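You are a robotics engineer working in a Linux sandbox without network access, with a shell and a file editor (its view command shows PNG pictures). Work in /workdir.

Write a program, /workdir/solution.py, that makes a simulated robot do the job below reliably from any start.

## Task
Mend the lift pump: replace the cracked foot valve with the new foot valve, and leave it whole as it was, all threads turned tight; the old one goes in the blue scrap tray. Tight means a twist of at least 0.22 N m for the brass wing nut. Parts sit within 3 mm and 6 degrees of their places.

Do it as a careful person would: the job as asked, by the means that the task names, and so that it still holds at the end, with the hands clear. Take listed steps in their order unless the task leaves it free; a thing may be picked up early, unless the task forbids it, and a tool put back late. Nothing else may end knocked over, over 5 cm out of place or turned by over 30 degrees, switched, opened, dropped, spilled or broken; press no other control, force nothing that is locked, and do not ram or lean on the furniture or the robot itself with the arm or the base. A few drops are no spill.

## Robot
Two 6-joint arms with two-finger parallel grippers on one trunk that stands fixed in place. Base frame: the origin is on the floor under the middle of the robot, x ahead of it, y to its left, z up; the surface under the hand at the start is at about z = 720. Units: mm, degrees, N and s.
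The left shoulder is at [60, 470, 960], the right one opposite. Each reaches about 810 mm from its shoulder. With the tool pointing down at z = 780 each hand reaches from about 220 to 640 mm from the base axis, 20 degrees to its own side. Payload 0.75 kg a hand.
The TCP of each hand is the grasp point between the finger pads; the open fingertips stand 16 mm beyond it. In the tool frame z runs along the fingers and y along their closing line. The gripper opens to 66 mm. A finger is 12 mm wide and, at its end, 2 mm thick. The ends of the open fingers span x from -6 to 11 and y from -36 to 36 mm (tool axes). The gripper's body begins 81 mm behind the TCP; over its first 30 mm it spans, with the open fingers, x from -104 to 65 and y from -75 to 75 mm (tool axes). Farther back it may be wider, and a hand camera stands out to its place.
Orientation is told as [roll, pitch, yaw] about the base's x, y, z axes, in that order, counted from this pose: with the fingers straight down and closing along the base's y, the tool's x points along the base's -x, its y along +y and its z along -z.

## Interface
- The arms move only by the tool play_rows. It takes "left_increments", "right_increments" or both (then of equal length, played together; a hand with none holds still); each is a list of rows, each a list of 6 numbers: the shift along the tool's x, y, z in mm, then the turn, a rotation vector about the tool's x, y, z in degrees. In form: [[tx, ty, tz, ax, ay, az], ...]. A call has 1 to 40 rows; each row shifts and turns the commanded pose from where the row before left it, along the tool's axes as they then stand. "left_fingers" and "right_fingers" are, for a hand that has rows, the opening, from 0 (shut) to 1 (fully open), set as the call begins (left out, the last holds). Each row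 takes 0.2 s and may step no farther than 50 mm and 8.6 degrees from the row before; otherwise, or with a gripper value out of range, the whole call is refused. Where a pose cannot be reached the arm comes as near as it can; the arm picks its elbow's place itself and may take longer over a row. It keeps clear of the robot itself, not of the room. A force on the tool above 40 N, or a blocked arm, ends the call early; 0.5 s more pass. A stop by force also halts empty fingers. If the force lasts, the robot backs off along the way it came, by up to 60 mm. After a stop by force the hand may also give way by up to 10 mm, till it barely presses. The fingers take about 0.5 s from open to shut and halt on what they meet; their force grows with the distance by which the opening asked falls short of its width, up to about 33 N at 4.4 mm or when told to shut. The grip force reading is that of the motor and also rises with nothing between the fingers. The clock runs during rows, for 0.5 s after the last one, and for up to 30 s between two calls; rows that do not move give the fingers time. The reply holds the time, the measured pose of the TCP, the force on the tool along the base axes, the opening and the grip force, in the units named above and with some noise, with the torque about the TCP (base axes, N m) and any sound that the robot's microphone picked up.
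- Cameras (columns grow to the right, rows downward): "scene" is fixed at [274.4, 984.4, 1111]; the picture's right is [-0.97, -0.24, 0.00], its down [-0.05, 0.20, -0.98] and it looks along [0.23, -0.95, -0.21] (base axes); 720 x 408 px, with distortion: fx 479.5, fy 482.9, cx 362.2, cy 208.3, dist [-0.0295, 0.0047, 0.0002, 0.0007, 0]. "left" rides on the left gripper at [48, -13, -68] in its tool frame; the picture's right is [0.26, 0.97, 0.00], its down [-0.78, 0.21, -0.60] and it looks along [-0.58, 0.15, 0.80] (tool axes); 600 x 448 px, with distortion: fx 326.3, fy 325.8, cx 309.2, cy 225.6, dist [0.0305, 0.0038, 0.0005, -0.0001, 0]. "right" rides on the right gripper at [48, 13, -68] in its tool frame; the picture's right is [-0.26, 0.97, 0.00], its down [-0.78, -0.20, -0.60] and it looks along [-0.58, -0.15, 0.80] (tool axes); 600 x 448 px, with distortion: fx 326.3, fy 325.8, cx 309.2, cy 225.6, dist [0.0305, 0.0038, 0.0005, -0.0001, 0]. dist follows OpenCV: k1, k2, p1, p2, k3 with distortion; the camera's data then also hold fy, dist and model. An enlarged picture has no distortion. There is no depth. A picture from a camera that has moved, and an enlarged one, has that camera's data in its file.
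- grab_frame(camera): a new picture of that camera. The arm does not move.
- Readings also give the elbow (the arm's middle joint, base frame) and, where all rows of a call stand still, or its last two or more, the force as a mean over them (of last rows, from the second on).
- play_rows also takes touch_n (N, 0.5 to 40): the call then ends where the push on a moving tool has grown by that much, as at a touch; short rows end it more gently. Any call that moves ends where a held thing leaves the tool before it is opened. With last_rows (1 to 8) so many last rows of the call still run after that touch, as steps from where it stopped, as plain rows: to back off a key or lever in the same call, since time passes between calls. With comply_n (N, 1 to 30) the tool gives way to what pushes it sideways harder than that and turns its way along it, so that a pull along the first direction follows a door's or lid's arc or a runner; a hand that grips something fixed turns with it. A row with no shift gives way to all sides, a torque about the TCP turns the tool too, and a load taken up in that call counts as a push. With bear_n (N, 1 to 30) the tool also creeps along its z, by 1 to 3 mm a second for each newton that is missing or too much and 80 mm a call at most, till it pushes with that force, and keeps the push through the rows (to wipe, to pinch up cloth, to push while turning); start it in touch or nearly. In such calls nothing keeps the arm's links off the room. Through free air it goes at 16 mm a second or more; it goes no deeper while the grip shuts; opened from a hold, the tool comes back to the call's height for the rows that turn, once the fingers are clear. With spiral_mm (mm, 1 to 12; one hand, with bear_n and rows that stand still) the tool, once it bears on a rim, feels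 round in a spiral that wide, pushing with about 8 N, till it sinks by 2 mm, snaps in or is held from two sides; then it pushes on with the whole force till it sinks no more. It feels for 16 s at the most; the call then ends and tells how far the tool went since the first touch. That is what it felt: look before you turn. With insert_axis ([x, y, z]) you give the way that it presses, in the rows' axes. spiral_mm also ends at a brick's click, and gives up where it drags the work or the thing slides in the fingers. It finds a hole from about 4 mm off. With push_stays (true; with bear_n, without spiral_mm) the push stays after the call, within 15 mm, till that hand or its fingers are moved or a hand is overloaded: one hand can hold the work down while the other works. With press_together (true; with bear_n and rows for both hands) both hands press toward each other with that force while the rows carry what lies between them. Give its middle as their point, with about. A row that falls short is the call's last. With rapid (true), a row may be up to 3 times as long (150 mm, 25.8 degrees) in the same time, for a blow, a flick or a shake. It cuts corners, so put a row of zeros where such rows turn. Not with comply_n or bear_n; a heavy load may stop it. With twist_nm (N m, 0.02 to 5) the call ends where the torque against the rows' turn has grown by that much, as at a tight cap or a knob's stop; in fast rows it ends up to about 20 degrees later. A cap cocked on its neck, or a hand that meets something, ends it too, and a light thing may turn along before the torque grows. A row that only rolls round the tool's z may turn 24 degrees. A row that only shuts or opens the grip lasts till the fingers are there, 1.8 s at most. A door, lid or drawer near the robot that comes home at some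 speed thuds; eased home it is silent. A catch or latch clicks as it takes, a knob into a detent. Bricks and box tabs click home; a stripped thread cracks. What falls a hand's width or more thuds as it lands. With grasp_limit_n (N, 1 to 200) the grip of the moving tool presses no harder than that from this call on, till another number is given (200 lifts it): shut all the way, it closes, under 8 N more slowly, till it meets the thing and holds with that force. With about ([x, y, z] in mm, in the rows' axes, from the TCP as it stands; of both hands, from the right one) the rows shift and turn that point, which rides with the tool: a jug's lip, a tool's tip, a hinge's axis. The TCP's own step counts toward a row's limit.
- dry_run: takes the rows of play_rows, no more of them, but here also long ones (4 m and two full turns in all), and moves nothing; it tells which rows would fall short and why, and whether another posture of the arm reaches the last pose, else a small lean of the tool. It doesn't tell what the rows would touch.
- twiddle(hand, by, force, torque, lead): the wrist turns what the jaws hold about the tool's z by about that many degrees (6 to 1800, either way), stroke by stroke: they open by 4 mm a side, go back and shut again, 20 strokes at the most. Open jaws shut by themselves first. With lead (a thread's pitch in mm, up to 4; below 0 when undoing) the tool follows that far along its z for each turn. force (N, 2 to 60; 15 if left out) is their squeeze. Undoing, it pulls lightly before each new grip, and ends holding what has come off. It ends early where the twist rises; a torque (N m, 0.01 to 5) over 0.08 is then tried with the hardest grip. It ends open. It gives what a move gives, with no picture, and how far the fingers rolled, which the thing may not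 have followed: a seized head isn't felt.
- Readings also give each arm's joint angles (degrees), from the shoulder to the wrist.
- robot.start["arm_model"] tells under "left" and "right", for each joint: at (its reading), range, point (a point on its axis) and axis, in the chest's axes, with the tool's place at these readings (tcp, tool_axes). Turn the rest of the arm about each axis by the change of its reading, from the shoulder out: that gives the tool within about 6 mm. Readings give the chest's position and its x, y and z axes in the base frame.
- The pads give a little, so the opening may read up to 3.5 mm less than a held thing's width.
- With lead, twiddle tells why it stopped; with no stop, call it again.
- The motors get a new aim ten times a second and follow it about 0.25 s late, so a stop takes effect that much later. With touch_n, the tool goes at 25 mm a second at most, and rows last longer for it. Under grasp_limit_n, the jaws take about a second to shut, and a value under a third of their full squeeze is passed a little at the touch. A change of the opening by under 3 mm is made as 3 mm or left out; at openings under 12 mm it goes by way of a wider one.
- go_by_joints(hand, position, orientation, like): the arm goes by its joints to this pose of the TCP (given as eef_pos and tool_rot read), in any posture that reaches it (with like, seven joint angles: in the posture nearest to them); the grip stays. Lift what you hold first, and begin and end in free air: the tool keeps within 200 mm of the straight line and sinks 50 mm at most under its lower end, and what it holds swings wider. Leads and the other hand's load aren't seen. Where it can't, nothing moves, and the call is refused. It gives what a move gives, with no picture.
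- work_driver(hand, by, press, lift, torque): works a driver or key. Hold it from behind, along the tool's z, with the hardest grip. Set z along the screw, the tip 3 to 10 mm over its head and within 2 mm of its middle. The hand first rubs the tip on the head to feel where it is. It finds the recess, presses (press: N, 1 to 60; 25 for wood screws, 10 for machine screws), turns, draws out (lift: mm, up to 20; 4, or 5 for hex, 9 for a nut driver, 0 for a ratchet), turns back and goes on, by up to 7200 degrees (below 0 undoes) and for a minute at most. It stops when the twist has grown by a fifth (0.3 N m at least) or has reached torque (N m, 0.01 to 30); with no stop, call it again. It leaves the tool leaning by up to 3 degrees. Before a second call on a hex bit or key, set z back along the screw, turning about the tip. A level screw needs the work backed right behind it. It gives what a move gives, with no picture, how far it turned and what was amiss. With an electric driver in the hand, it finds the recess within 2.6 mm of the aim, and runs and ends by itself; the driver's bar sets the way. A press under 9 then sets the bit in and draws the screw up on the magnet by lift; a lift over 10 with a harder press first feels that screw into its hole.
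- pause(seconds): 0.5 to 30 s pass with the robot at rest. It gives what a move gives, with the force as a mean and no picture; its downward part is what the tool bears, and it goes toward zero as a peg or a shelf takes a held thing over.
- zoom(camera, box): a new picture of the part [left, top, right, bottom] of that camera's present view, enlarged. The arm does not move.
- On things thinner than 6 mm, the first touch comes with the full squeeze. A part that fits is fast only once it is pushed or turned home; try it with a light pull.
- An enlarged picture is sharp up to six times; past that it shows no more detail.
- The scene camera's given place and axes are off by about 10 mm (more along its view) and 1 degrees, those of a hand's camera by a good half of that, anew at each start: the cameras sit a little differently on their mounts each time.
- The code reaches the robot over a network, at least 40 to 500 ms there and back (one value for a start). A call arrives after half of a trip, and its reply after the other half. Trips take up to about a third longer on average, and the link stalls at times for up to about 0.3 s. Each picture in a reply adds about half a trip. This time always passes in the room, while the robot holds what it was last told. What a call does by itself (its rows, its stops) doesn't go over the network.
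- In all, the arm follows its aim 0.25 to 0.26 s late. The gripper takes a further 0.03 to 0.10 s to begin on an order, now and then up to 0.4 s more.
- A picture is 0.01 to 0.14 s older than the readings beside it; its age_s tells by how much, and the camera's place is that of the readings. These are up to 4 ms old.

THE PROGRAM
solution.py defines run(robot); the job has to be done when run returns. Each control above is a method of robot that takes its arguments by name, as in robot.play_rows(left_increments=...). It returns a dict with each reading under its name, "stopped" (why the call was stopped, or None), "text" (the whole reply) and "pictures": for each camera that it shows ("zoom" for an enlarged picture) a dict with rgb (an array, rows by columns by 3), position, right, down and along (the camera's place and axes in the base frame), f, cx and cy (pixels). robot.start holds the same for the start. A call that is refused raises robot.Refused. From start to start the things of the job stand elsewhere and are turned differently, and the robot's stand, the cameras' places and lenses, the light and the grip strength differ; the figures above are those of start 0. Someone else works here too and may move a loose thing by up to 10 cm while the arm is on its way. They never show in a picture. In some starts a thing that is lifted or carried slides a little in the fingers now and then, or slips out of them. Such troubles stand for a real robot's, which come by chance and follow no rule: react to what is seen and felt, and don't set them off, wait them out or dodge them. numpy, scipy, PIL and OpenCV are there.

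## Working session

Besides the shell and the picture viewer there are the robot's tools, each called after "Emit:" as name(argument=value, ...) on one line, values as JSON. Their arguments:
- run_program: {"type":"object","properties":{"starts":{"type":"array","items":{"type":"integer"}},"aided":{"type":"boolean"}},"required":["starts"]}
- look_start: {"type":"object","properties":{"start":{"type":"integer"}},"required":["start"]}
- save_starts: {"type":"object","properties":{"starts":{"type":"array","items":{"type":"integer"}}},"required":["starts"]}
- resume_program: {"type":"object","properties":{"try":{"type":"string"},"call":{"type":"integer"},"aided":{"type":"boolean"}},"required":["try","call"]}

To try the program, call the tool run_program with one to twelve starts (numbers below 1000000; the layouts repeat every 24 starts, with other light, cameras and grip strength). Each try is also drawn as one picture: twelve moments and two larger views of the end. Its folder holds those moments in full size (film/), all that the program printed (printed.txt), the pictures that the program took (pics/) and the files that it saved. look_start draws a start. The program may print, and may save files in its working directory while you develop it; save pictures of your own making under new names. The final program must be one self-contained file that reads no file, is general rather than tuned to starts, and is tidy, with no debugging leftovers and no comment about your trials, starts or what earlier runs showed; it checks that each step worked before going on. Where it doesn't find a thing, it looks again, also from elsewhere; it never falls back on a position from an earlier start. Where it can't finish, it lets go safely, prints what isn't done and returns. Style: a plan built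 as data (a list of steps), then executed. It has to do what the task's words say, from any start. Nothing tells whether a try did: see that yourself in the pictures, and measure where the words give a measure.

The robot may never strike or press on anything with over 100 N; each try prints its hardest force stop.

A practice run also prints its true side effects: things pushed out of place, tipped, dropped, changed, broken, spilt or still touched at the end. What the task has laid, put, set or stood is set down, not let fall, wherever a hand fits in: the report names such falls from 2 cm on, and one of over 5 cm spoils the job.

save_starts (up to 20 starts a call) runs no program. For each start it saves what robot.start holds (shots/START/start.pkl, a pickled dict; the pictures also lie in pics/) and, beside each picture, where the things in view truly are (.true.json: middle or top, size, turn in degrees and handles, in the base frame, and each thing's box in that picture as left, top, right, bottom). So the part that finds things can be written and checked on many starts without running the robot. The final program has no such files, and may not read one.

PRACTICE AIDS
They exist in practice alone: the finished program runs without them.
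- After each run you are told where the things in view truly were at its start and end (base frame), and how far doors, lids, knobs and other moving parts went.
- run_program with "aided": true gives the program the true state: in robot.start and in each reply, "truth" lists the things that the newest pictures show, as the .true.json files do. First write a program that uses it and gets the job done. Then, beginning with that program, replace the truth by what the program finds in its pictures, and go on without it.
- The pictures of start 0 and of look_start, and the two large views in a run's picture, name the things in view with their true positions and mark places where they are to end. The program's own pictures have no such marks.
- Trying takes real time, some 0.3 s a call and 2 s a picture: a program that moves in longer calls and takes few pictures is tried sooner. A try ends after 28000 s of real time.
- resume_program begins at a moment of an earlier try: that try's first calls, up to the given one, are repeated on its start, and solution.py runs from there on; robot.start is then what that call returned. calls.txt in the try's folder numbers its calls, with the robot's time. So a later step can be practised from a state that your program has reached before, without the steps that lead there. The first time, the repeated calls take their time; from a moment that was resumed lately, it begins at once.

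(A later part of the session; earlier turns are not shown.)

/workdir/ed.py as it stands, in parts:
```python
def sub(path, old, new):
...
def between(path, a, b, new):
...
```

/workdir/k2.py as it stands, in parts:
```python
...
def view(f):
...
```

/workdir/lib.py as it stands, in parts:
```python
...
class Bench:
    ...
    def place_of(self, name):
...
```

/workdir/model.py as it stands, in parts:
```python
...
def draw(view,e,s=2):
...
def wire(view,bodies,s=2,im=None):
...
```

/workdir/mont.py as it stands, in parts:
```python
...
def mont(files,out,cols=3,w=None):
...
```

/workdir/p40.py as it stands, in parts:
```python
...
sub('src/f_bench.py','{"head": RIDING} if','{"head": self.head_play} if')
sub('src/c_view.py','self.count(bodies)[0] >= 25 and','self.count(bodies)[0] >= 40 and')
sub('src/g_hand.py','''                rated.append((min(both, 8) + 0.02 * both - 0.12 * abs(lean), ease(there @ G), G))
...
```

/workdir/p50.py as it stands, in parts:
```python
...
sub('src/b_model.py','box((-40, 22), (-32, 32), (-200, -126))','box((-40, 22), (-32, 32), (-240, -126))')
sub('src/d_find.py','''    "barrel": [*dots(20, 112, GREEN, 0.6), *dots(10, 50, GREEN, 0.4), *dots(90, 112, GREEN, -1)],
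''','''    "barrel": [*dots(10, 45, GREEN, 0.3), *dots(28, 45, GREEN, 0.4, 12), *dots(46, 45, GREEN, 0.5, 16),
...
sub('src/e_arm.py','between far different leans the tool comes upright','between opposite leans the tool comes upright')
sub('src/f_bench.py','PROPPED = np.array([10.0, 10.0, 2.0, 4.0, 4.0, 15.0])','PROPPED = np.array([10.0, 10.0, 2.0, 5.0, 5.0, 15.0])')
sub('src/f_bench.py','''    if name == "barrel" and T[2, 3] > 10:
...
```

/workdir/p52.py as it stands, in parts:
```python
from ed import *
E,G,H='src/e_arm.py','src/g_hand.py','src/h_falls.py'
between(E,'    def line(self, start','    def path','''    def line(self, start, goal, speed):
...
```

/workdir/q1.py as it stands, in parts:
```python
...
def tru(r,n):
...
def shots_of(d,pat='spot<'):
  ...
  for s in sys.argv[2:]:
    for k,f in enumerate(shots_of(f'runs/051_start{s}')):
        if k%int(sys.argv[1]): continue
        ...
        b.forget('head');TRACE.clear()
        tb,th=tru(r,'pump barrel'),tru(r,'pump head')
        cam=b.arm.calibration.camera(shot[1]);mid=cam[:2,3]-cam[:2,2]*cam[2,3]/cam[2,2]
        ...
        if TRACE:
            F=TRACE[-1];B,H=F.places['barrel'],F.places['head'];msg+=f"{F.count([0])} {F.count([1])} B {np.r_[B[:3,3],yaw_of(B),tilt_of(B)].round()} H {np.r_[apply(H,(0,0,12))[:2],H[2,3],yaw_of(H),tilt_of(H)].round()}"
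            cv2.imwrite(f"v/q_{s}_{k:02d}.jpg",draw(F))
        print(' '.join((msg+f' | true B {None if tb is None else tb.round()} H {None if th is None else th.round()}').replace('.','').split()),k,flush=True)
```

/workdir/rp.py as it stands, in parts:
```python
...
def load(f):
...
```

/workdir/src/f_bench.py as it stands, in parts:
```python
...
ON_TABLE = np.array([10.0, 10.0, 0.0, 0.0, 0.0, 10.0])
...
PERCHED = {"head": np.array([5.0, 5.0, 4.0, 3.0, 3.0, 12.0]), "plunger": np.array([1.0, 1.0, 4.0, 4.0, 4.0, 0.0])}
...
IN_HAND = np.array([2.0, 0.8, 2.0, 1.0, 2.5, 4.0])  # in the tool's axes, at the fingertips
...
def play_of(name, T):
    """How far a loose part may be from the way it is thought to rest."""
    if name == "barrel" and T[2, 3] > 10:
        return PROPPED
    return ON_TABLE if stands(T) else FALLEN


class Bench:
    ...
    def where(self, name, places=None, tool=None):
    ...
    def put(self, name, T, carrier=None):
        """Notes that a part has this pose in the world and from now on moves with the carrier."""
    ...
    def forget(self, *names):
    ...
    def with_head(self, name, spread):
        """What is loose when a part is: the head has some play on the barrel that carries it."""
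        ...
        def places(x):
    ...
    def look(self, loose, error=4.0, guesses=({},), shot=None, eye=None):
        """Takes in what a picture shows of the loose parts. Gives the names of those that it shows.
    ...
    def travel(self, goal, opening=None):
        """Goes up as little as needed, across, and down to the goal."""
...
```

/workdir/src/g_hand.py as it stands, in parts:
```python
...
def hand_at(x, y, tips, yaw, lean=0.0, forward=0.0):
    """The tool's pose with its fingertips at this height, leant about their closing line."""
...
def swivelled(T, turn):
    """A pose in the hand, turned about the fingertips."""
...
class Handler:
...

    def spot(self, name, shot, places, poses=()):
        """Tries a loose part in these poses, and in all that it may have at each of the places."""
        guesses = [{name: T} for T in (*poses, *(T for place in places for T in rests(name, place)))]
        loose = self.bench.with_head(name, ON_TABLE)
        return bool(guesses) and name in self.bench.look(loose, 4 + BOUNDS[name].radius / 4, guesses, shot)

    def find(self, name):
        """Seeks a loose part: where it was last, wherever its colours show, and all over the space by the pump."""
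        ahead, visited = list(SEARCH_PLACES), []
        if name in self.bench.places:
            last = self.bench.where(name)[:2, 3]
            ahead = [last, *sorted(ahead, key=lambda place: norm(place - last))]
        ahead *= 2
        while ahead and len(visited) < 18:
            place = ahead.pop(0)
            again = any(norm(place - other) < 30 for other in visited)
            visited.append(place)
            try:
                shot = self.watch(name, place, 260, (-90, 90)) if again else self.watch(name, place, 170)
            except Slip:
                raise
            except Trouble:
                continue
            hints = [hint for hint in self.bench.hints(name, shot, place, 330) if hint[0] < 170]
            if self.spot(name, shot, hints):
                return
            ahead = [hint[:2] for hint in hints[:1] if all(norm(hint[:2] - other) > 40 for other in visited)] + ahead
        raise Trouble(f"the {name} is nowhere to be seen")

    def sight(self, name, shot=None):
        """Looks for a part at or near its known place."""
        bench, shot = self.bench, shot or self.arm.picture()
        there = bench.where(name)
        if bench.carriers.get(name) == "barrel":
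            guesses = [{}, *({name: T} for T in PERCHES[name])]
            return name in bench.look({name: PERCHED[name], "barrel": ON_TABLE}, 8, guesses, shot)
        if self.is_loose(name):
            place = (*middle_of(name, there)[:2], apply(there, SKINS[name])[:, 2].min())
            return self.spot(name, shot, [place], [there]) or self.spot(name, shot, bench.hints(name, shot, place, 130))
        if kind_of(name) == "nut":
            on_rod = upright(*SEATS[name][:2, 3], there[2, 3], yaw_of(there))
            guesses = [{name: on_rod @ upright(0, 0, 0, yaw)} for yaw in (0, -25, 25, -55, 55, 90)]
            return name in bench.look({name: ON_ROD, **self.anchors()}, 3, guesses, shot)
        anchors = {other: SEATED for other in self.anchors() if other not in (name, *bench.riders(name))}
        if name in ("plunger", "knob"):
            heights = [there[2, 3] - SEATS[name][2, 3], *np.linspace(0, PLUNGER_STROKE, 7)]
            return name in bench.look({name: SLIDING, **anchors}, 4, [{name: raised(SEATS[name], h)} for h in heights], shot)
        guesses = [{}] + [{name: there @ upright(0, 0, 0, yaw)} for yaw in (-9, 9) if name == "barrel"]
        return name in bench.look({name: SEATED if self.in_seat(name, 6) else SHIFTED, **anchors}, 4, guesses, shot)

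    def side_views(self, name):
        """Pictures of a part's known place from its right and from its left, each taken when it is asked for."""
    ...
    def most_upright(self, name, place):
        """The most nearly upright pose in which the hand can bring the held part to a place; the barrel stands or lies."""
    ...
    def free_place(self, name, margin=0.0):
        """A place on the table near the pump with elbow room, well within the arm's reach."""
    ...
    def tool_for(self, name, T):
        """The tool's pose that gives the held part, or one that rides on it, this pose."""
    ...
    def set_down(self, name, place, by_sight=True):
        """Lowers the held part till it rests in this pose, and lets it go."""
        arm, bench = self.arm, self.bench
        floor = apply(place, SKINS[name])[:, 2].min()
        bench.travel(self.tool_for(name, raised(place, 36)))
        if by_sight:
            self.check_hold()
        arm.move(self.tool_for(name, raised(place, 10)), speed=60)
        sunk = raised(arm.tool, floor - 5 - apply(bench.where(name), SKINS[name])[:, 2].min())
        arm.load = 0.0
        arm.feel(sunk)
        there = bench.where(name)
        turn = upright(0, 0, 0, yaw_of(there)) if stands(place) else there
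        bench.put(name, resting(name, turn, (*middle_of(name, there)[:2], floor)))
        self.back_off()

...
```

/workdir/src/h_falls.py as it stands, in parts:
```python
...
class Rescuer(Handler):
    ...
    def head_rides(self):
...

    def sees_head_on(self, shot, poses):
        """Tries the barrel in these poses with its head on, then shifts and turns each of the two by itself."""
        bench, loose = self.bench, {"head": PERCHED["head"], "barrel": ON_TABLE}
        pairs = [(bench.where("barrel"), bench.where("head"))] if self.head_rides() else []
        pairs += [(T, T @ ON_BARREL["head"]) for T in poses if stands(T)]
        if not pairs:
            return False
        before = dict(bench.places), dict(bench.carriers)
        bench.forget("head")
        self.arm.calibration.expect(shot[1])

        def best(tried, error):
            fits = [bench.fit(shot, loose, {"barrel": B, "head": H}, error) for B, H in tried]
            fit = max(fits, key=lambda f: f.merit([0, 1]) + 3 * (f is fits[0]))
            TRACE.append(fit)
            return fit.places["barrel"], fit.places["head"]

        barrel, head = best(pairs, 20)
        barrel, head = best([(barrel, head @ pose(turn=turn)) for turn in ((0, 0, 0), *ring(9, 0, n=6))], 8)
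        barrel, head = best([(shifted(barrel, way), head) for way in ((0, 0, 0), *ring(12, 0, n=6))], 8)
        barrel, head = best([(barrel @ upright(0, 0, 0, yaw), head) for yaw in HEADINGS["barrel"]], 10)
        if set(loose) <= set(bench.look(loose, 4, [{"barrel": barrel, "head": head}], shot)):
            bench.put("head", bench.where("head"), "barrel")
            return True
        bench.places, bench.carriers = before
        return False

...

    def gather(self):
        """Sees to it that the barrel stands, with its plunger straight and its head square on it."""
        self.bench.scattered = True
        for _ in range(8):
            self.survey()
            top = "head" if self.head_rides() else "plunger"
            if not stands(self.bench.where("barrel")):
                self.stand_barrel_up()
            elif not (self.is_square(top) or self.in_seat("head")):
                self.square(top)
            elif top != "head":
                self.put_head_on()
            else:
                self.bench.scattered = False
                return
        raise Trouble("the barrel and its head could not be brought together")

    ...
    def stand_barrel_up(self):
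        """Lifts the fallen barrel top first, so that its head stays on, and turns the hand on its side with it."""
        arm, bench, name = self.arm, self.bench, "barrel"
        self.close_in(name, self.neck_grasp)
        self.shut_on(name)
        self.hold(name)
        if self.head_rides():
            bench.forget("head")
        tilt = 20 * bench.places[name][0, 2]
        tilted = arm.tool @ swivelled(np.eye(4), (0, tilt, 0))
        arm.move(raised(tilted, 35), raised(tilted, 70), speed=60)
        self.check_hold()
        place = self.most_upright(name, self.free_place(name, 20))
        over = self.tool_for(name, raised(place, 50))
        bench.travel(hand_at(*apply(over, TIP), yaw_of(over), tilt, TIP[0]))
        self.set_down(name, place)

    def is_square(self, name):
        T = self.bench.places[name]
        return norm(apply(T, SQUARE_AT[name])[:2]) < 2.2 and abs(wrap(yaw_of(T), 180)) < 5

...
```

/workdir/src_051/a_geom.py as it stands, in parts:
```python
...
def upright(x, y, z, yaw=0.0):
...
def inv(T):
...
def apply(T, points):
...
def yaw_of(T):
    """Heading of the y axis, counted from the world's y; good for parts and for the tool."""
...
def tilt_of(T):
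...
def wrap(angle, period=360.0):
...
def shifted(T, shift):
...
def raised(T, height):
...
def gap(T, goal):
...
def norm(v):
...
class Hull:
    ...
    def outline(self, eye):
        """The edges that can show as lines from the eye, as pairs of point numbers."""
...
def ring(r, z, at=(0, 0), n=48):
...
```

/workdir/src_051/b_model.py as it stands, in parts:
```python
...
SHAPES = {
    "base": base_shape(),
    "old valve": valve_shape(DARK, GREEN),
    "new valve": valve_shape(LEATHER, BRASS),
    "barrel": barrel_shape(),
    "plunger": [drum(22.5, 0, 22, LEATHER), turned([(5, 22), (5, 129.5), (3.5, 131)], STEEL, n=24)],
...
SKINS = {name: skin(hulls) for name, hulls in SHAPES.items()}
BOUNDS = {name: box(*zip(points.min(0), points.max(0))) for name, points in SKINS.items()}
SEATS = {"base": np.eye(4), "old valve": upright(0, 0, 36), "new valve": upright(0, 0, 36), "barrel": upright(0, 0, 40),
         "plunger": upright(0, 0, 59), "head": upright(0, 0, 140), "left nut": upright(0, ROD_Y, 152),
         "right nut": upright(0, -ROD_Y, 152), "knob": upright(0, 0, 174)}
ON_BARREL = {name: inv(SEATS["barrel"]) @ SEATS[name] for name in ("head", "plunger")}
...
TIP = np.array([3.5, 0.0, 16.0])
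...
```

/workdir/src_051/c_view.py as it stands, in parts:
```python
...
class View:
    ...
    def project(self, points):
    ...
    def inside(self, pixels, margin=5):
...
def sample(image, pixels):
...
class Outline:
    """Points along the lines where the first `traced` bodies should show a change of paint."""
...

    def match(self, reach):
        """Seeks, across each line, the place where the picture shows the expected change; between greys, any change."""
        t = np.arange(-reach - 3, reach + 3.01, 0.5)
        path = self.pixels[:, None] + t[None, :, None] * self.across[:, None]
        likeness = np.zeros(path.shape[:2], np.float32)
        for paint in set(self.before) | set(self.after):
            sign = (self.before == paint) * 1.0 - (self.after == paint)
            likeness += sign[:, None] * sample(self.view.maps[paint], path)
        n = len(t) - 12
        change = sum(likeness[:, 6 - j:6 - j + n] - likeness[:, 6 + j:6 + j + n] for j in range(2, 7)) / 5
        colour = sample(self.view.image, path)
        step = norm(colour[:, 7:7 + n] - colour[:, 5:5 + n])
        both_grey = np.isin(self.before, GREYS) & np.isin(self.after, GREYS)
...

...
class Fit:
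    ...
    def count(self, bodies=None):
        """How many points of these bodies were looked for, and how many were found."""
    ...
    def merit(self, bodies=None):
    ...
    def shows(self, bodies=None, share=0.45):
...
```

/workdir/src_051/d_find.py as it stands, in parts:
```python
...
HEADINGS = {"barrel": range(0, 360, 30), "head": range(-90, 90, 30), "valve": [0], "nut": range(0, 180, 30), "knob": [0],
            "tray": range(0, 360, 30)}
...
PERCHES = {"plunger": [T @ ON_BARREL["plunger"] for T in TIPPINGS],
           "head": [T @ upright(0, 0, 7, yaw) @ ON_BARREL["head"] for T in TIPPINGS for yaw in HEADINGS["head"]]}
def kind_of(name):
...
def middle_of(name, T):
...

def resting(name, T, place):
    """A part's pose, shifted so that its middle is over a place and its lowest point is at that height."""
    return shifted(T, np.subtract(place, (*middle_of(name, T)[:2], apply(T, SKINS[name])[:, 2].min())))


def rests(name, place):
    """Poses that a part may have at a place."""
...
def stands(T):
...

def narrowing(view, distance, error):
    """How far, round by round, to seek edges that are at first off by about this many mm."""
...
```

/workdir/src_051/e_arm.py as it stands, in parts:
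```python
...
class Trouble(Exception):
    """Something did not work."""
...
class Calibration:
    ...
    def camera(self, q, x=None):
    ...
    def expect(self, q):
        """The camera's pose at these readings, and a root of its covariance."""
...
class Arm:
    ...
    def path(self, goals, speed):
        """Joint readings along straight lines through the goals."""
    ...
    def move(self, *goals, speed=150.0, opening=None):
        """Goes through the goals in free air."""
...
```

```bash
cd /workdir && cat > e3.py <<'EOF'
from ed import *
f='src/d_find.py'
sub(f,'''def resting(name, T, place):
    """A part's pose, shifted so that its middle is over a place and its lowest point is at that height."""
    return shifted(T, np.subtract(place, (*middle_of(name, T)[:2], apply(T, SKINS[name])[:, 2].min())))
''','''def place_of(name, T):
    """The point under a part's middle that is as low as the part."""
    return np.r_[middle_of(name, T)[:2], apply(T, SKINS[name])[:, 2].min()]


def resting(name, T, place):
    return shifted(T, place - place_of(name, T))
''')
f='src/g_hand.py'
between(f,'            place = (*middle_of(name, there)[:2], apply(there, SKINS[name])[:, 2].min())','        if kind_of(name) == "nut":\n            on_rod','''            place = place_of(name, there)
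            return (self.spot(name, shot, [] if name == "barrel" and bench.scattered else [place], [there])
                    or self.spot(name, shot, bench.hints(name, shot, place, 130)))
''')
sub(f,'''        floor = apply(place, SKINS[name])[:, 2].min()''','''        floor = place_of(name, place)[2]''')
sub(f,'''floor - 5 - apply(bench.where(name), SKINS[name])[:, 2].min())''','''floor - 5 - place_of(name, bench.where(name))[2])''')
sub(f,'''    def find(self, name):''','''    def find(self, name, spot=None):''')
sub(f,'if self.spot(name, shot, hints):','if (spot or self.spot)(name, shot, hints):')
f='src/h_falls.py'
between(f,'    def sees_head_on','    def gather','''    def head_is_aside(self):
        return "head" in self.bench.places and not self.head_rides()

    def sees_head_on(self, shot, poses):
        """Tries the barrel in these poses with its head on, then shifts and turns each of the two by itself."""
        bench, loose = self.bench, {"head": PERCHED["head"], "barrel": ON_TABLE}
        if self.head_is_aside() or not stands(poses[0]):
            return False
        before, riding = (dict(bench.places), dict(bench.carriers)), bench.places.get("head", ON_BARREL["head"])
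        bench.forget("head")
        self.arm.calibration.expect(shot[1])

        def best(pairs, error):
            fits = [bench.fit(shot, loose, {"barrel": B, "head": H}, error) for B, H in pairs]
            fit = max(fits, key=lambda f: f.merit([0, 1]) + 3 * (f is fits[0]))
            TRACE.append(fit)
            return fit.places["barrel"], fit.places["head"]

        barrel, head = best([(T, T @ riding) for T in poses if stands(T)], 20)
        barrel, head = best([(barrel, T) for T in (head, *(barrel @ perch for perch in PERCHES["head"]))], 10)
        barrel, head = best([(shifted(barrel, way), head) for way in ((0, 0, 0), *ring(12, 0, n=6))], 8)
        barrel, head = best([(barrel @ upright(0, 0, 0, yaw), head) for yaw in HEADINGS["barrel"]], 10)
        if set(loose) <= set(bench.look(loose, 4, [{"barrel": barrel, "head": head}], shot)):
            bench.put("head", bench.where("head"), "barrel")
            return True
        bench.places, bench.carriers = before
        return False

    def spot_anyhow(self, barrel, shot, places):
        """Tries the barrel in its seat and at these places, first standing with its head on, then by itself."""
        groups = [*(rests(barrel, place) for place in places), [SEATS[barrel]]]
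        return any(self.sees_head_on(shot, poses) for poses in groups) or self.spot(barrel, shot, places, groups[-1])

    def survey(self):
        """Finds out how the barrel rests and, if it stands, where its head and plunger are."""
        bench, name = self.bench, "barrel"
        if self.head_rides():
            bench.forget("head")
        bench.places["plunger"] = ON_BARREL["plunger"]
        self.find(name, self.spot_anyhow)
        shots = list(self.side_views(name))
        if any([self.sees_head_on(shot, [bench.where(name)]) for shot in shots]):
            return
        if self.head_rides() or not any([self.spot(name, shot, [place_of(name, bench.where(name))], [bench.where(name)])
                                         for shot in shots]):
            raise Trouble("the pictures of the barrel do not agree")
        if stands(bench.where(name)):
            for shot in shots:
                self.sight("plunger", shot)
            if not self.head_is_aside():
                self.find("head")

''')
between(f,'''        if self.head_rides():
            bench.forget("head")
        tilt =''','    def is_square','''        tilt = 20 * bench.places[name][0, 2]
        tilted = arm.tool @ swivelled(np.eye(4), (0, tilt, 0))
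        arm.move(raised(tilted, 35), raised(tilted, 70), speed=60)
        sagged = [swivelled(bench.places[name], (0, tilt * more, 0)) for more in (0, 0.5, 1, 1.5)]
        bench.look({name: IN_HAND}, 6, [{name: T @ upright(0, 0, -slide)} for T in sagged for slide in (0, 8)])
        place = self.most_upright(name, self.free_place(name, 20))
        over = self.tool_for(name, raised(place, 50))
        bench.travel(hand_at(*apply(over, TIP), yaw_of(over), tilt, TIP[0]))
        self.set_down(name, place, by_sight=False)

''')
EOF
python e3.py && ./mk.sh && cat > q2.py <<'EOF'
from q1 import *
out=[]
for f in 'start101/look0391_57 start101/look0493_95 start102/look0321_64 start106/look0352_69 start110/look0373_64 start110/look0423_85'.split():
        job,shot,r=load(f'runs/051_{f}.pkl');b=job.bench
        b.scattered=True;name='barrel';b.arm.calibration.expect(shot[1]);tilt=20*b.places[name][0,2]
        fits=[b.fit(shot,{name:IN_HAND},{name:swivelled(b.places[name],(0,a*tilt,0))@upright(0,0,-s)},6) for a in (0,.5,1,1.5) for s in (0,8)]
        F=max(fits,key=lambda f:f.merit([0]));o=F.outline;own=o.who==0
        T=b.where(name,F.places)
        print(f,[(*f.count([0]),round(tilt_of(b.where(name,f.places)))) for f in fits],'thought',round(tilt_of(b.where(name))),'tilt',round(tilt_of(T)),'true',tru(r,'pump barrel')[4])
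        cv2.imwrite(f'v/n{len(out)}.jpg',draw(F));out.append(f'v/n{len(out)}.jpg')
import os;os.system('python mont.py v/a.png 3 500 '+' '.join(out[:9]))
EOF
python q2.py
cat > q3.py <<'EOF'
from q1 import *
for s in sys.argv[2:]:
    for k,f in enumerate(shots_of(f'runs/051_start{s}','<survey')):
        if k%int(sys.argv[1]): continue
        job,shot,r=load(f);b=job.bench;b.scattered=True
        if job.head_rides(): b.forget('head')
        tb,th=tru(r,'pump barrel'),tru(r,'pump head')
        if tb is None: continue
        cam=b.arm.calibration.camera(shot[1]);mid=cam[:2,3]-cam[:2,2]*cam[2,3]/cam[2,2]
        hints=[h for h in b.hints('barrel',shot,mid,330) if h[0]<170]
        t=time.process_time()
        ok=job.spot_anyhow('barrel',shot,hints);B=b.where('barrel')
        u=shot[0].project(apply(inv(cam),(*tb[:2],tb[2]+50)))
        msg=f"{f[14:-4]} {('HEAD' if job.head_rides() else 'BARE') if ok else '----'} {len(hints)}h {time.process_time()-t:.0f}s px {u.round()} "
        if ok: msg+=f"B {np.r_[apply(B,(-23,0,50))[:2],B[2,3],yaw_of(B),tilt_of(B)].round()}"
        if job.head_rides(): H=b.where('head');msg+=f" H {np.r_[apply(H,(0,0,12))[:2],H[2,3],yaw_of(H),tilt_of(H)].round()}"
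        cam=b.arm.calibration.camera(shot[1])
        cv2.imwrite(f"v/q_{s}_{k:02d}.jpg",wire(shot[0],[(SHAPES[n],inv(cam)@b.where(n)) for n in ('barrel','head') if ok and n in b.places],1))
        print(' '.join((msg+f' | B {tb.round()} H {None if th is None or tb[4]>30 else th.round()}').replace('.','').split()),k,flush=True)
EOF
(timeout 550 python q3.py 2 101 102 104 108 > v/o1.txt 2>&1 &) ; timeout 550 python q3.py 3 107 110 111 106 > v/o2.txt 2>&1; cat v/o1.txt v/o2.txt
```

```text
start101/look0391_57 [(362, 177, 66), (353, 167, 67), (349, 155, 68), (287, 128, 57), (283, 105, 53), (219, 53, 49), (183, 34, 36), (159, 24, 37)] thought 68 tilt 66 true 68.0
start101/look0493_95 [(396, 221, 67), (365, 175, 71), (372, 169, 61), (337, 148, 63), (311, 124, 56), (254, 52, 53), (229, 57, 42), (204, 34, 44)] thought 70 tilt 67 true 70.0
start102/look0321_64 [(242, 100, 56), (244, 101, 58), (244, 106, 56), (219, 158, 48), (239, 93, 55), (215, 170, 47), (191, 34, 29), (189, 78, 34)] thought 60 tilt 47 true 47.0
start106/look0352_69 [(372, 268, 67), (379, 253, 68), (362, 239, 65), (370, 251, 66), (308, 151, 55), (236, 51, 52), (233, 45, 45), (225, 47, 43)] thought 73 tilt 67 true 67.0
start110/look0373_64 [(204, 95, 65), (194, 133, 63), (216, 64, 61), (196, 136, 63), (187, 27, 47), (185, 67, 57), (188, 34, 38), (161, 27, 42)] thought 67 tilt 63 true 64.0
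start110/look0423_85 [(309, 85, 73), (236, 195, 54), (232, 196, 53), (235, 200, 54), (226, 182, 52), (235, 195, 53), (228, 190, 52), (227, 193, 52)] thought 73 tilt 54 true 54.0
101/look0376_50 BARE 2h 53s px [304 168] B [-145 -30 27 -179 88] | B [-144 -31 -7 178 88] H None 0
101/look0380_52 BARE 1h 22s px [297 179] B [-145 -31 26 -180 88] | B [-144 -31 -7 178 88] H None 2
101/look0408_61 HEAD 2h 7s px [250 186] B [-184 307 0 -7 0] H [-175 285 101 -58 10] | B [-184 306 0 -8 0] H [-175 284 88 122 11] 4
101/look0422_64 HEAD 1h 6s px [263 140] B [-185 306 0 -8 0] H [-175 285 101 -58 11] | B [-184 306 0 -8 0] H [-175 284 88 122 11] 6
101/look0426_66 HEAD 2h 7s px [77 21] B [-185 306 0 -8 0] H [-175 285 102 -58 12] | B [-184 306 0 -8 0] H [-175 284 88 122 11] 8
101/look0444_69 HEAD 3h 7s px [300 181] B [-185 307 0 -8 0] H [-176 286 102 -58 11] | B [-184 306 0 -8 0] H [-175 284 88 122 11] 10
101/look0459_78 HEAD 1h 7s px [257 242] B [-171 298 0 25 0] H [-151 287 101 -0 9] | B [-170 297 0 26 0] H [-151 286 90 -180 9] 12
101/look0463_83 HEAD 1h 8s px [250 183] B [-171 298 0 25 0] H [-152 288 101 0 9] | B [-170 297 0 26 0] H [-151 286 90 -180 9] 14
101/look0482_89 BARE 2h 21s px [272 157] B [-101 240 28 149 90] | B [-100 238 -19 150 90] H None 16
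102/look0302_50 ---- 3h 41s px [345 171] | B [-191 6 -19 -15 90] H None 0
102/look0306_53 BARE 3h 66s px [278 141] B [-156 -3 27 -130 93] | B [-191 6 -19 -15 90] H None 2
102/look0312_58 BARE 3h 52s px [279 155] B [-199 57 28 129 95] | B [-191 6 -19 -15 90] H None 4
102/look0333_66 HEAD 1h 7s px [297 254] B [-123 312 0 177 0] H [-128 300 101 99 10] | B [-122 311 0 177 0] H [-128 299 90 99 10] 6
102/look0337_68 ---- 1h 14s px [317 187] | B [-122 311 0 177 0] H [-128 299 90 99 10] 8
102/look0341_70 HEAD 1h 7s px [354 187] B [-123 313 0 177 0] H [-127 300 100 99 9] | B [-122 311 0 177 0] H [-128 299 90 99 10] 10
102/look0353_73 ---- 1h 13s px [281 132] | B [-122 311 0 177 0] H [-128 299 90 99 10] 12
102/look0373_75 HEAD 1h 6s px [261 195] B [-126 326 0 -149 0] H [-128 301 102 -81 9] | B [-122 311 0 177 0] H [-128 299 90 99 10] 14
102/look0385_82 HEAD 1h 6s px [254 250] B [-122 314 0 180 0] H [-145 312 100 178 0] | B [-122 312 0 179 0] H [-145 310 100 178 0] 16
102/look0389_85 HEAD 1h 8s px [299 210] B [-123 314 0 179 0] H [-145 312 100 178 0] | B [-122 312 0 179 0] H [-145 310 100 178 0] 18
104/look0314_50 BARE 1h 33s px [304 170] B [-125 -23 27 -3 92] | B [-125 -23 -19 -9 90] H None 0
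104/look0318_52 BARE 3h 68s px [294 173] B [-126 -24 27 16 93] | B [-125 -23 -19 -9 90] H None 2
107/look0294_51 HEAD 1h 21s px [278 255] B [-24 -0 40 -0 0] H [ 1 1 140 -1 1] | B [-23 0 40 0 0] H [ 0 0 140 -1 0] 0
107/look0312_54 HEAD 0h 26s px [418 138] B [-23 -1 41 -0 1] H [ 0 -2 143 -1 3] | B [-23 0 40 0 0] H [ 0 0 140 -1 0] 3
107/look0320_62 HEAD 2h 34s px [263 215] B [-24 0 40 0 2] H [ 1 -0 140 -1 0] | B [-23 0 40 0 0] H [ 0 0 140 -1 0] 6
107/look0334_68 ---- 1h 12s px [424 331] | B [-23 0 40 0 0] H [ 0 0 140 -1 0] 9
107/look0348_75 HEAD 1h 24s px [474 129] B [-24 -1 47 1 3] H [ 2 2 140 -177 18] | B [-23 0 40 0 0] H [ 0 0 140 -1 0] 12
107/look0358_79 ---- 1h 12s px [423 330] | B [-23 0 40 0 0] H [ 0 0 140 -1 0] 15
107/look0368_84 HEAD 2h 30s px [296 238] B [-23 2 40 2 3] H [ 1 1 139 -1 1] | B [-23 0 40 0 0] H [ 0 0 140 -1 0] 18
110/look0347_50 BARE 3h 62s px [327 137] B [-161 -40 28 -38 90] | B [-160 -40 -10 -40 90] H None 0
110/look0385_67 BARE 2h 30s px [315 155] B [-124 320 27 28 92] | B [-124 318 -19 19 90] H None 3
110/look0408_78 BARE 2h 30s px [320 149] B [-124 320 27 29 92] | B [-124 318 -19 19 90] H None 6
110/look0435_88 ---- 1h 10s px [244 247] | B [-105 319 0 -115 0] H [-120 320 89 -24 11] 9
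110/look0457_98 HEAD 1h 8s px [300 177] B [-102 317 0 -117 0] H [-114 299 99 -64 0] | B [-101 316 0 -117 0] H [-113 298 100 -64 0] 12
110/look0471_103 HEAD 2h 6s px [305 136] B [-102 317 0 -117 0] H [-114 299 99 -64 0] | B [-101 316 0 -117 0] H [-113 298 100 -64 0] 15
110/look0489_109 BARE 1h 8s px [283 254] B [-100 318 0 -117 0] | B [-101 316 0 -117 0] H [-113 298 100 -64 0] 18
111/look0410_50 HEAD 1h 22s px [281 254] B [-27 -2 40 1 3] H [ -1 0 140 -0 1] | B [-24 -1 40 1 0] H [ -1 0 140 0 0] 0
111/look0418_55 HEAD 3h 48s px [320 190] B [-24 -1 46 1 5] H [ -1 0 140 -180 1] | B [-24 -1 40 1 0] H [ -1 0 140 0 0] 3
111/look0426_65 HEAD 1h 43s px [267 179] B [-25 -0 40 1 2] H [ -1 0 140 0 1] | B [-24 -1 40 1 0] H [ -1 0 140 0 0] 6
111/look0436_68 ---- 0h 22s px [502 285] | B [-24 -1 40 1 0] H [ -1 0 140 0 0] 9
111/look0468_87 BARE 0h 0s px [315 189] B [-24 -1 40 1 1] | B [-24 -1 40 1 0] H [ -1 0 140 0 0] 12
111/look0496_98 HEAD 0h 28s px [234 102] B [-24 -2 41 -1 1] H [ 0 1 141 -0 1] | B [-24 0 40 1 0] H [ 0 0 140 0 0] 15
111/look0504_102 HEAD 1h 61s px [241 55] B [-28 1 39 -3 9] H [ 0 0 141 0 1] | B [-24 0 40 1 0] H [ 0 0 140 0 0] 18
111/look0516_105 HEAD 0h 17s px [260 169] B [-23 -0 40 -0 1] H [ 0 0 140 0 2] | B [-24 0 40 1 0] H [ 0 0 140 0 0] 21
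111/look0526_108 HEAD 2h 26s px [474 167] B [-23 -1 40 1 1] H [ 1 0 140 0 0] | B [-24 0 40 1 0] H [ 0 0 140 0 0] 24
```

```bash
cd /workdir && python mont.py v/a.png 4 480 v/q_102_00.jpg v/q_102_02.jpg v/q_102_04.jpg runs/051_start102/f0316_barrel.jpg v/q_102_08.jpg v/q_102_12.jpg v/q_110_09.jpg v/q_110_18.jpg 2>&1 | tail -1; ls runs/051_start102/f031*
```

```text
runs/051_start102/f0312_barrel.jpg
runs/051_start102/f0312_head.jpg
runs/051_start102/f0314_barrel.jpg
runs/051_start102/f0316_barrel.jpg
```

View /workdir/v/a.png

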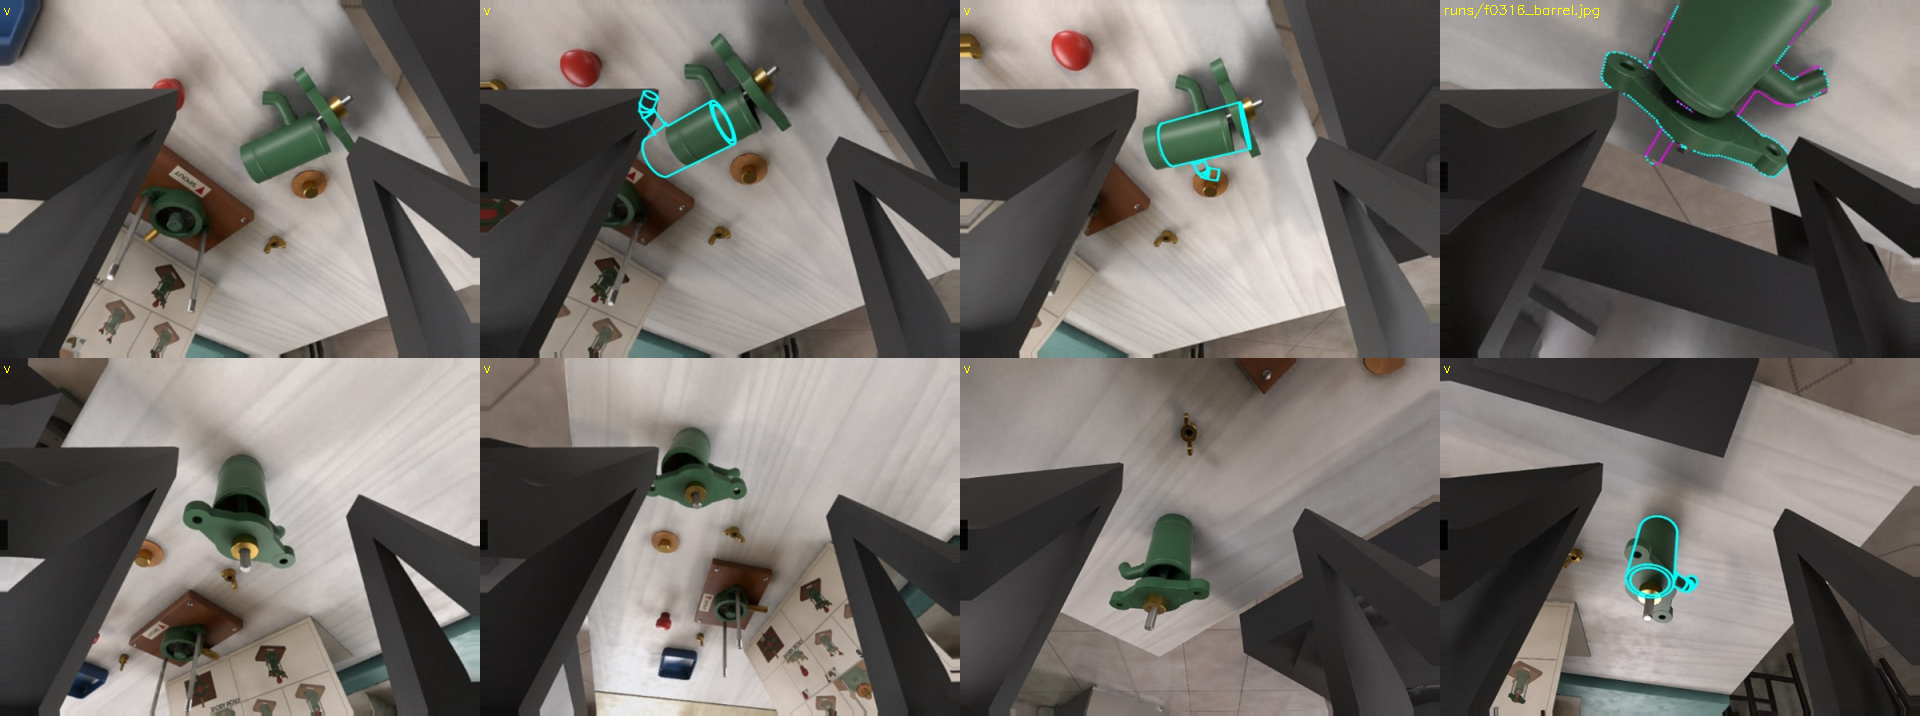

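```bash
cd /workdir && cat > e3.py <<'EOF'
from ed import *
f='src/c_view.py'
between(f,'''        likeness = np.zeros(path.shape[:2], np.float32)''','''        change = sum(''','''        likeness, n = self.likeness(path), len(t) - 12
''')
sub(f,'''    def match(self, reach):''','''    def likeness(self, pixels):
        """For each point, how much more its row of pixels looks like the paint before its line than like that after it."""
        likeness = np.zeros(pixels.shape[:2], np.float32)
        for paint in set(self.before) | set(self.after):
            sign = (self.before == paint) * 1.0 - (self.after == paint)
            likeness += sign[:, None] * sample(self.view.maps[paint], pixels)
        return likeness

    def match(self, reach):''')
f='src/d_find.py'
sub(f,'''def narrowing(''','''def sifted(view, camera, name, poses, keep):
    """Slides a part about level from each pose to where the paints best suit its outline. Gives the best few."""
    run = np.linspace(-0.7, 0.7, 29) * BOUNDS[name].radius
    shifts, rated = np.array([(x, y, 0) for x in run for y in run]), []
    for T in poses:
        line = Outline(view, [(SHAPES[name], inv(camera) @ T)], 1)
        if len(line.who) >= 8:
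            pixels = view.project(apply(inv(camera), apply(T, line.points)[:, None] + shifts)).clip(-9, 2000)
            across = line.across[:, None] * (run[1] - run[0]) * view.focal[0] / norm(T[:3, 3] - camera[:3, 3])
            change = sum(line.likeness(pixels - d * across) - line.likeness(pixels + d * across) for d in (0.6, 1.4))
            merit = ((change.clip(0, 2) - 0.6) * view.inside(pixels)).sum(0)
            rated.append((merit.max(), shifted(T, shifts[merit.argmax()])))
    return [T for _, T in sorted(rated, key=lambda entry: -entry[0])[:keep]]


def narrowing(''')
f='src/f_bench.py'
sub(f,'''    if name == "barrel" and T[2, 3] > 10:''','''    if name == "barrel" and T[2, 3] not in (0, SEATS[name][2, 3]):''')
sub(f,'''T[2, 3] not in (0, SEATS[name][2, 3]):''','''abs(wrap(T[2, 3], SEATS[name][2, 3])) > 1.5:''')
f='src/g_hand.py'
between(f,'    def spot(self','    def find(','''    def spot(self, name, shot, places, poses=()):
        """Tries a loose part in these poses, and in the likeliest that it may have about each of the places."""
        camera, loose = self.arm.calibration.camera(shot[1]), self.bench.with_head(name, ON_TABLE)
        poses = [*poses, *sifted(shot[0], camera, name, [T for place in places for T in rests(name, place)], 10)]
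        return bool(poses) and name in self.bench.look(loose, 4 + BOUNDS[name].radius / 8, [{name: T} for T in poses], shot)

''')
f='src/h_falls.py'
between(f,'    def sees_head_on','    def survey','''    def sees_head_on(self, shot, barrel):
        """Seeks the head on top of a barrel that stands about so, then shifts and turns the barrel under it."""
        bench, loose = self.bench, {"head": PERCHED["head"], "barrel": ON_TABLE}
        if self.head_is_aside() or not stands(barrel):
            return False
        before = dict(bench.places), dict(bench.carriers)
        heads = [barrel @ upright(0, 0, 0, yaw) @ ON_BARREL["head"] for yaw in range(-90, 90, 15)]
        heads = [barrel @ bench.places.get("head", ON_BARREL["head"]),
                 *sifted(shot[0], self.arm.calibration.expect(shot[1])[0], "head", heads, 3)]
        bench.forget("head")

        def best(pairs):
            fits = [bench.fit(shot, loose, {"barrel": B, "head": H}, 9) for B, H in pairs]
            fit = max(fits, key=lambda f: f.merit([0, 1]) + 3 * (f is fits[0]))
            TRACE.append(fit)
            return fit.places["barrel"], fit.places["head"], fit.shows([0], 0.35)

        barrel, head, likely = best([(barrel, heads[0]), *((shifted(barrel, (*gap(barrel, H)[:2], 0)), H) for H in heads[1:])])
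        if likely:
            barrel, head, _ = best([(shifted(barrel, way), head) for way in ((0, 0, 0), *ring(13, 0, n=6))])
            barrel, head, _ = best([(barrel @ upright(0, 0, 0, yaw), head) for yaw in HEADINGS["barrel"]])
            if set(loose) <= set(bench.look(loose, 4, [{"barrel": barrel, "head": head}], shot)):
                bench.put("head", bench.where("head"), "barrel")
                return True
        bench.places, bench.carriers = before
        return False

    def spot_anyhow(self, barrel, shot, places):
        """Tries the barrel in its seat and at these places, first standing with its head on, then by itself."""
        return (any(self.sees_head_on(shot, T) for T in (SEATS[barrel], *map(pose, places)))
                or self.spot(barrel, shot, places, [SEATS[barrel]]))

''')
sub(f,'self.sees_head_on(shot, [bench.where(name)])','self.sees_head_on(shot, bench.where(name))')
EOF
python e3.py && ./mk.sh && sed -i 's/px {u.round()} //' q3.py && (timeout 550 python q3.py 2 101 102 104 108 > v/o1.txt 2>&1 &) ; timeout 550 python q3.py 3 107 110 111 106 > v/o2.txt 2>&1; cat v/o1.txt v/o2.txt | sed 's/look0//'
```

```text
101/376_50 BARE 2h 6s B [-145 -30 27 -180 88] | B [-144 -31 -7 178 88] H None 0
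101/380_52 BARE 1h 4s B [-150 -77 27 -153 91] | B [-144 -31 -7 178 88] H None 2
101/408_61 HEAD 2h 5s B [-184 307 0 -7 0] H [-175 286 102 -58 11] | B [-184 306 0 -8 0] H [-175 284 88 122 11] 4
101/422_64 HEAD 1h 3s B [-185 306 0 -8 0] H [-175 285 100 -58 11] | B [-184 306 0 -8 0] H [-175 284 88 122 11] 6
101/426_66 HEAD 2h 3s B [-185 306 0 -8 0] H [-175 285 102 -58 11] | B [-184 306 0 -8 0] H [-175 284 88 122 11] 8
101/444_69 HEAD 3h 3s B [-185 307 0 -8 0] H [-176 286 102 -58 11] | B [-184 306 0 -8 0] H [-175 284 88 122 11] 10
101/459_78 BARE 1h 2s B [-171 298 0 25 0] | B [-170 297 0 26 0] H [-151 286 90 -180 9] 12
101/463_83 HEAD 1h 3s B [-171 298 0 25 0] H [-152 288 101 0 9] | B [-170 297 0 26 0] H [-151 286 90 -180 9] 14
101/482_89 BARE 2h 3s B [-101 240 28 149 90] | B [-100 238 -19 150 90] H None 16
102/302_50 BARE 3h 6s B [-192 6 28 -16 90] | B [-191 6 -19 -15 90] H None 0
102/306_53 BARE 3h 6s B [-192 7 27 -28 91] | B [-191 6 -19 -15 90] H None 2
102/312_58 BARE 3h 5s B [-199 57 28 127 95] | B [-191 6 -19 -15 90] H None 4
102/333_66 HEAD 1h 2s B [-123 312 0 177 0] H [-127 299 100 -80 9] | B [-122 311 0 177 0] H [-128 299 90 99 10] 6
102/337_68 HEAD 1h 3s B [-123 313 0 177 0] H [-128 300 100 -81 9] | B [-122 311 0 177 0] H [-128 299 90 99 10] 8
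102/341_70 HEAD 1h 3s B [-123 313 0 177 0] H [-127 300 100 -80 8] | B [-122 311 0 177 0] H [-128 299 90 99 10] 10
102/353_73 HEAD 1h 3s B [-123 312 0 177 0] H [-128 299 99 -81 9] | B [-122 311 0 177 0] H [-128 299 90 99 10] 12
102/373_75 HEAD 1h 2s B [-125 324 0 -155 0] H [-128 301 102 -81 9] | B [-122 311 0 177 0] H [-128 299 90 99 10] 14
102/385_82 HEAD 1h 2s B [-122 314 0 180 0] H [-145 312 100 -3 0] | B [-122 312 0 179 0] H [-145 310 100 178 0] 16
102/389_85 HEAD 1h 3s B [-123 314 0 179 0] H [-145 312 100 -3 0] | B [-122 312 0 179 0] H [-145 310 100 178 0] 18
104/314_50 BARE 1h 4s B [-125 -23 27 -2 92] | B [-125 -23 -19 -9 90] H None 0
104/318_52 BARE 3h 7s B [-126 -24 28 18 94] | B [-125 -23 -19 -9 90] H None 2
104/354_68 BARE 1h 4s B [-125 -22 27 -3 92] | B [-125 -23 -19 -9 90] H None 4
104/386_84 BARE 1h 4s B [-126 -23 28 4 92] | B [-125 -23 -19 -9 90] H None 6
104/390_86 BARE 3h 7s B [-126 -24 28 20 94] | B [-125 -23 -19 -9 90] H None 8
108/393_53 BARE 3h 1s B [-23 1 40 -0 0] | B [-23 1 40 0 0] H [-176 289 0 31 0] 0
108/397_57 BARE 2h 1s B [-23 1 40 1 0] | B [-23 1 40 0 0] H [-176 289 0 31 0] 2
108/401_59 BARE 0h 0s B [-22 1 40 -1 0] | B [-23 1 40 0 0] H [-176 289 0 31 0] 4
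108/415_62 BARE 2h 1s B [-27 3 40 1 0] | B [-23 1 40 0 0] H [-176 289 0 31 0] 6
108/419_66 BARE 2h 1s B [-23 2 40 1 0] | B [-23 1 40 0 0] H [-176 289 0 31 0] 8
108/429_71 BARE 2h 1s B [-22 1 40 0 0] | B [-23 1 40 0 0] H [-176 289 0 31 0] 10
108/459_82 HEAD 1h 8s B [-23 1 40 -0 0] H [ 1 -1 140 -0 1] | B [-23 1 40 0 0] H [ 0 0 140 0 0] 12
108/465_84 BARE 1h 3s B [-18 0 40 -1 0] | B [-23 1 40 0 0] H [ 0 0 140 0 0] 14
108/469_86 HEAD 0h 10s B [-23 1 40 -1 0] H [ -1 1 143 0 1] | B [-23 1 40 0 0] H [ 0 0 140 0 0] 16
107/294_51 HEAD 1h 5s B [-24 0 40 0 0] H [ 1 1 140 -1 1] | B [-23 0 40 0 0] H [ 0 0 140 -1 0] 0
107/312_54 HEAD 0h 11s B [-23 -1 40 -0 0] H [ 0 -2 143 -1 3] | B [-23 0 40 0 0] H [ 0 0 140 -1 0] 3
107/320_62 HEAD 2h 7s B [-23 -0 40 0 0] H [ 0 -0 140 -1 0] | B [-23 0 40 0 0] H [ 0 0 140 -1 0] 6
107/334_68 BARE 1h 2s B [124 -12 0 121 0] | B [-23 0 40 0 0] H [ 0 0 140 -1 0] 9
107/348_75 HEAD 1h 8s B [-23 0 40 0 0] H [ 2 1 138 -4 3] | B [-23 0 40 0 0] H [ 0 0 140 -1 0] 12
107/358_79 BARE 1h 3s B [125 -6 0 147 0] | B [-23 0 40 0 0] H [ 0 0 140 -1 0] 15
107/368_84 HEAD 2h 7s B [-24 1 40 3 0] H [ 1 2 139 -1 0] | B [-23 0 40 0 0] H [ 0 0 140 -1 0] 18
110/347_50 BARE 3h 7s B [-161 -40 28 -38 90] | B [-160 -40 -10 -40 90] H None 0
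110/385_67 BARE 2h 4s B [-123 320 27 29 92] | B [-124 318 -19 19 90] H None 3
110/408_78 BARE 2h 4s B [-124 320 27 28 92] | B [-124 318 -19 19 90] H None 6
110/435_88 HEAD 1h 2s B [-106 321 0 -115 0] H [-122 323 100 -25 10] | B [-105 319 0 -115 0] H [-120 320 89 -24 11] 9
110/457_98 HEAD 1h 3s B [-102 317 0 -117 0] H [-114 299 99 -64 0] | B [-101 316 0 -117 0] H [-113 298 100 -64 0] 12
110/471_103 HEAD 2h 3s B [-102 317 0 -117 0] H [-114 299 99 -64 0] | B [-101 316 0 -117 0] H [-113 298 100 -64 0] 15
110/489_109 BARE 1h 2s B [ -99 318 0 -117 0] | B [-101 316 0 -117 0] H [-113 298 100 -64 0] 18
111/410_50 HEAD 1h 7s B [-25 -1 40 0 0] H [ -0 0 140 -0 0] | B [-24 -1 40 1 0] H [ -1 0 140 0 0] 0
111/418_55 HEAD 3h 7s B [-24 -1 40 2 0] H [ -1 0 140 0 1] | B [-24 -1 40 1 0] H [ -1 0 140 0 0] 3
111/426_65 HEAD 1h 9s B [-24 -1 40 1 0] H [ -1 0 140 -0 1] | B [-24 -1 40 1 0] H [ -1 0 140 0 0] 6
111/436_68 ---- 0h 1s | B [-24 -1 40 1 0] H [ -1 0 140 0 0] 9
111/468_87 BARE 0h 0s B [-25 -1 40 2 0] | B [-24 -1 40 1 0] H [ -1 0 140 0 0] 12
111/496_98 HEAD 0h 11s B [-24 -1 40 -1 0] H [ 0 1 141 -0 1] | B [-24 0 40 1 0] H [ 0 0 140 0 0] 15
111/504_102 HEAD 1h 9s B [-24 -1 40 -0 0] H [ 0 0 141 0 1] | B [-24 0 40 1 0] H [ 0 0 140 0 0] 18
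111/516_105 HEAD 0h 6s B [-23 1 40 1 0] H [ -0 -0 139 0 1] | B [-24 0 40 1 0] H [ 0 0 140 0 0] 21
111/526_108 HEAD 2h 4s B [-24 -1 40 1 0] H [ 1 0 140 0 0] | B [-24 0 40 1 0] H [ 0 0 140 0 0] 24
111/532_113 HEAD 0h 6s B [-24 -1 40 0 0] H [ -0 0 141 0 0] | B [-24 0 40 1 0] H [ 0 0 140 0 0] 27
111/575_127 HEAD 2h 6s B [-159 -16 0 37 0] H [-145 -13 102 49 1] | B [-158 -15 0 37 0] H [-144 -13 98 49 3] 30
111/585_132 HEAD 1h 5s B [-158 -16 0 36 0] H [-144 -13 101 59 3] | B [-158 -15 0 37 0] H [-144 -13 98 49 3] 33
111/593_135 HEAD 1h 4s B [-159 -15 0 37 0] H [-145 -13 101 49 3] | B [-158 -15 0 37 0] H [-144 -13 98 49 3] 36
111/603_140 HEAD 1h 4s B [-159 -15 0 36 0] H [-145 -13 102 49 3] | B [-158 -15 0 37 0] H [-144 -13 98 49 3] 39
106/316_50 BARE 2h 6s B [-145 -30 26 26 91] | B [-145 -31 -19 19 90] H None 0
106/338_61 BARE 2h 5s B [-146 -32 28 41 94] | B [-145 -31 -19 19 90] H None 3
106/367_72 HEAD 1h 2s B [-161 294 0 30 0] H [-131 285 101 -66 12] | B [-160 293 0 30 0] H [-131 284 95 -66 11] 6
106/387_80 HEAD 1h 2s B [-153 293 0 53 0] H [-135 307 100 31 1] | B [-153 291 0 53 0] H [-135 305 100 31 0] 9
106/393_83 HEAD 3h 3s B [-126 332 0 -122 0] H [-136 305 102 33 3] | B [-153 291 0 53 0] H [-135 305 100 31 0] 12
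106/413_90 HEAD 1h 2s B [-153 295 0 56 0] H [-139 311 100 53 1] | B [-152 292 0 56 0] H [-138 308 100 53 0] 15
106/433_98 HEAD 2h 3s B [-153 295 0 56 0] H [-141 313 101 50 1] | B [-152 292 0 57 0] H [-139 310 100 50 0] 18
106/451_105 HEAD 1h 3s B [-152 295 0 56 0] H [-140 312 101 52 0] | B [-152 292 0 57 0] H [-139 310 100 52 0] 21
106/474_115 HEAD 1h 6s B [-160 -3 0 53 0] H [-142 20 102 60 0] | B [-160 -3 0 53 0] H [-141 20 100 60 0] 24
106/491_123 HEAD 1h 5s B [-160 -4 0 53 0] H [-143 18 100 60 1] | B [-160 -3 0 52 0] H [-143 18 100 60 0] 27
106/501_129 HEAD 1h 5s B [-160 -4 0 52 0] H [-144 19 102 60 0] | B [-160 -3 0 52 0] H [-143 18 100 60 0] 30
106/520_136 HEAD 1h 3s B [-160 -4 0 52 0] H [-143 16 100 49 1] | B [-160 -4 0 52 0] H [-143 16 100 49 0] 33
106/537_144 HEAD 1h 6s B [-160 -4 0 52 0] H [-144 15 101 50 1] | B [-160 -4 0 52 0] H [-143 15 100 50 0] 36
106/547_149 HEAD 2h 5s B [-160 -4 0 51 0] H [-144 16 102 50 0] | B [-160 -4 0 52 0] H [-143 15 100 50 0] 39
```

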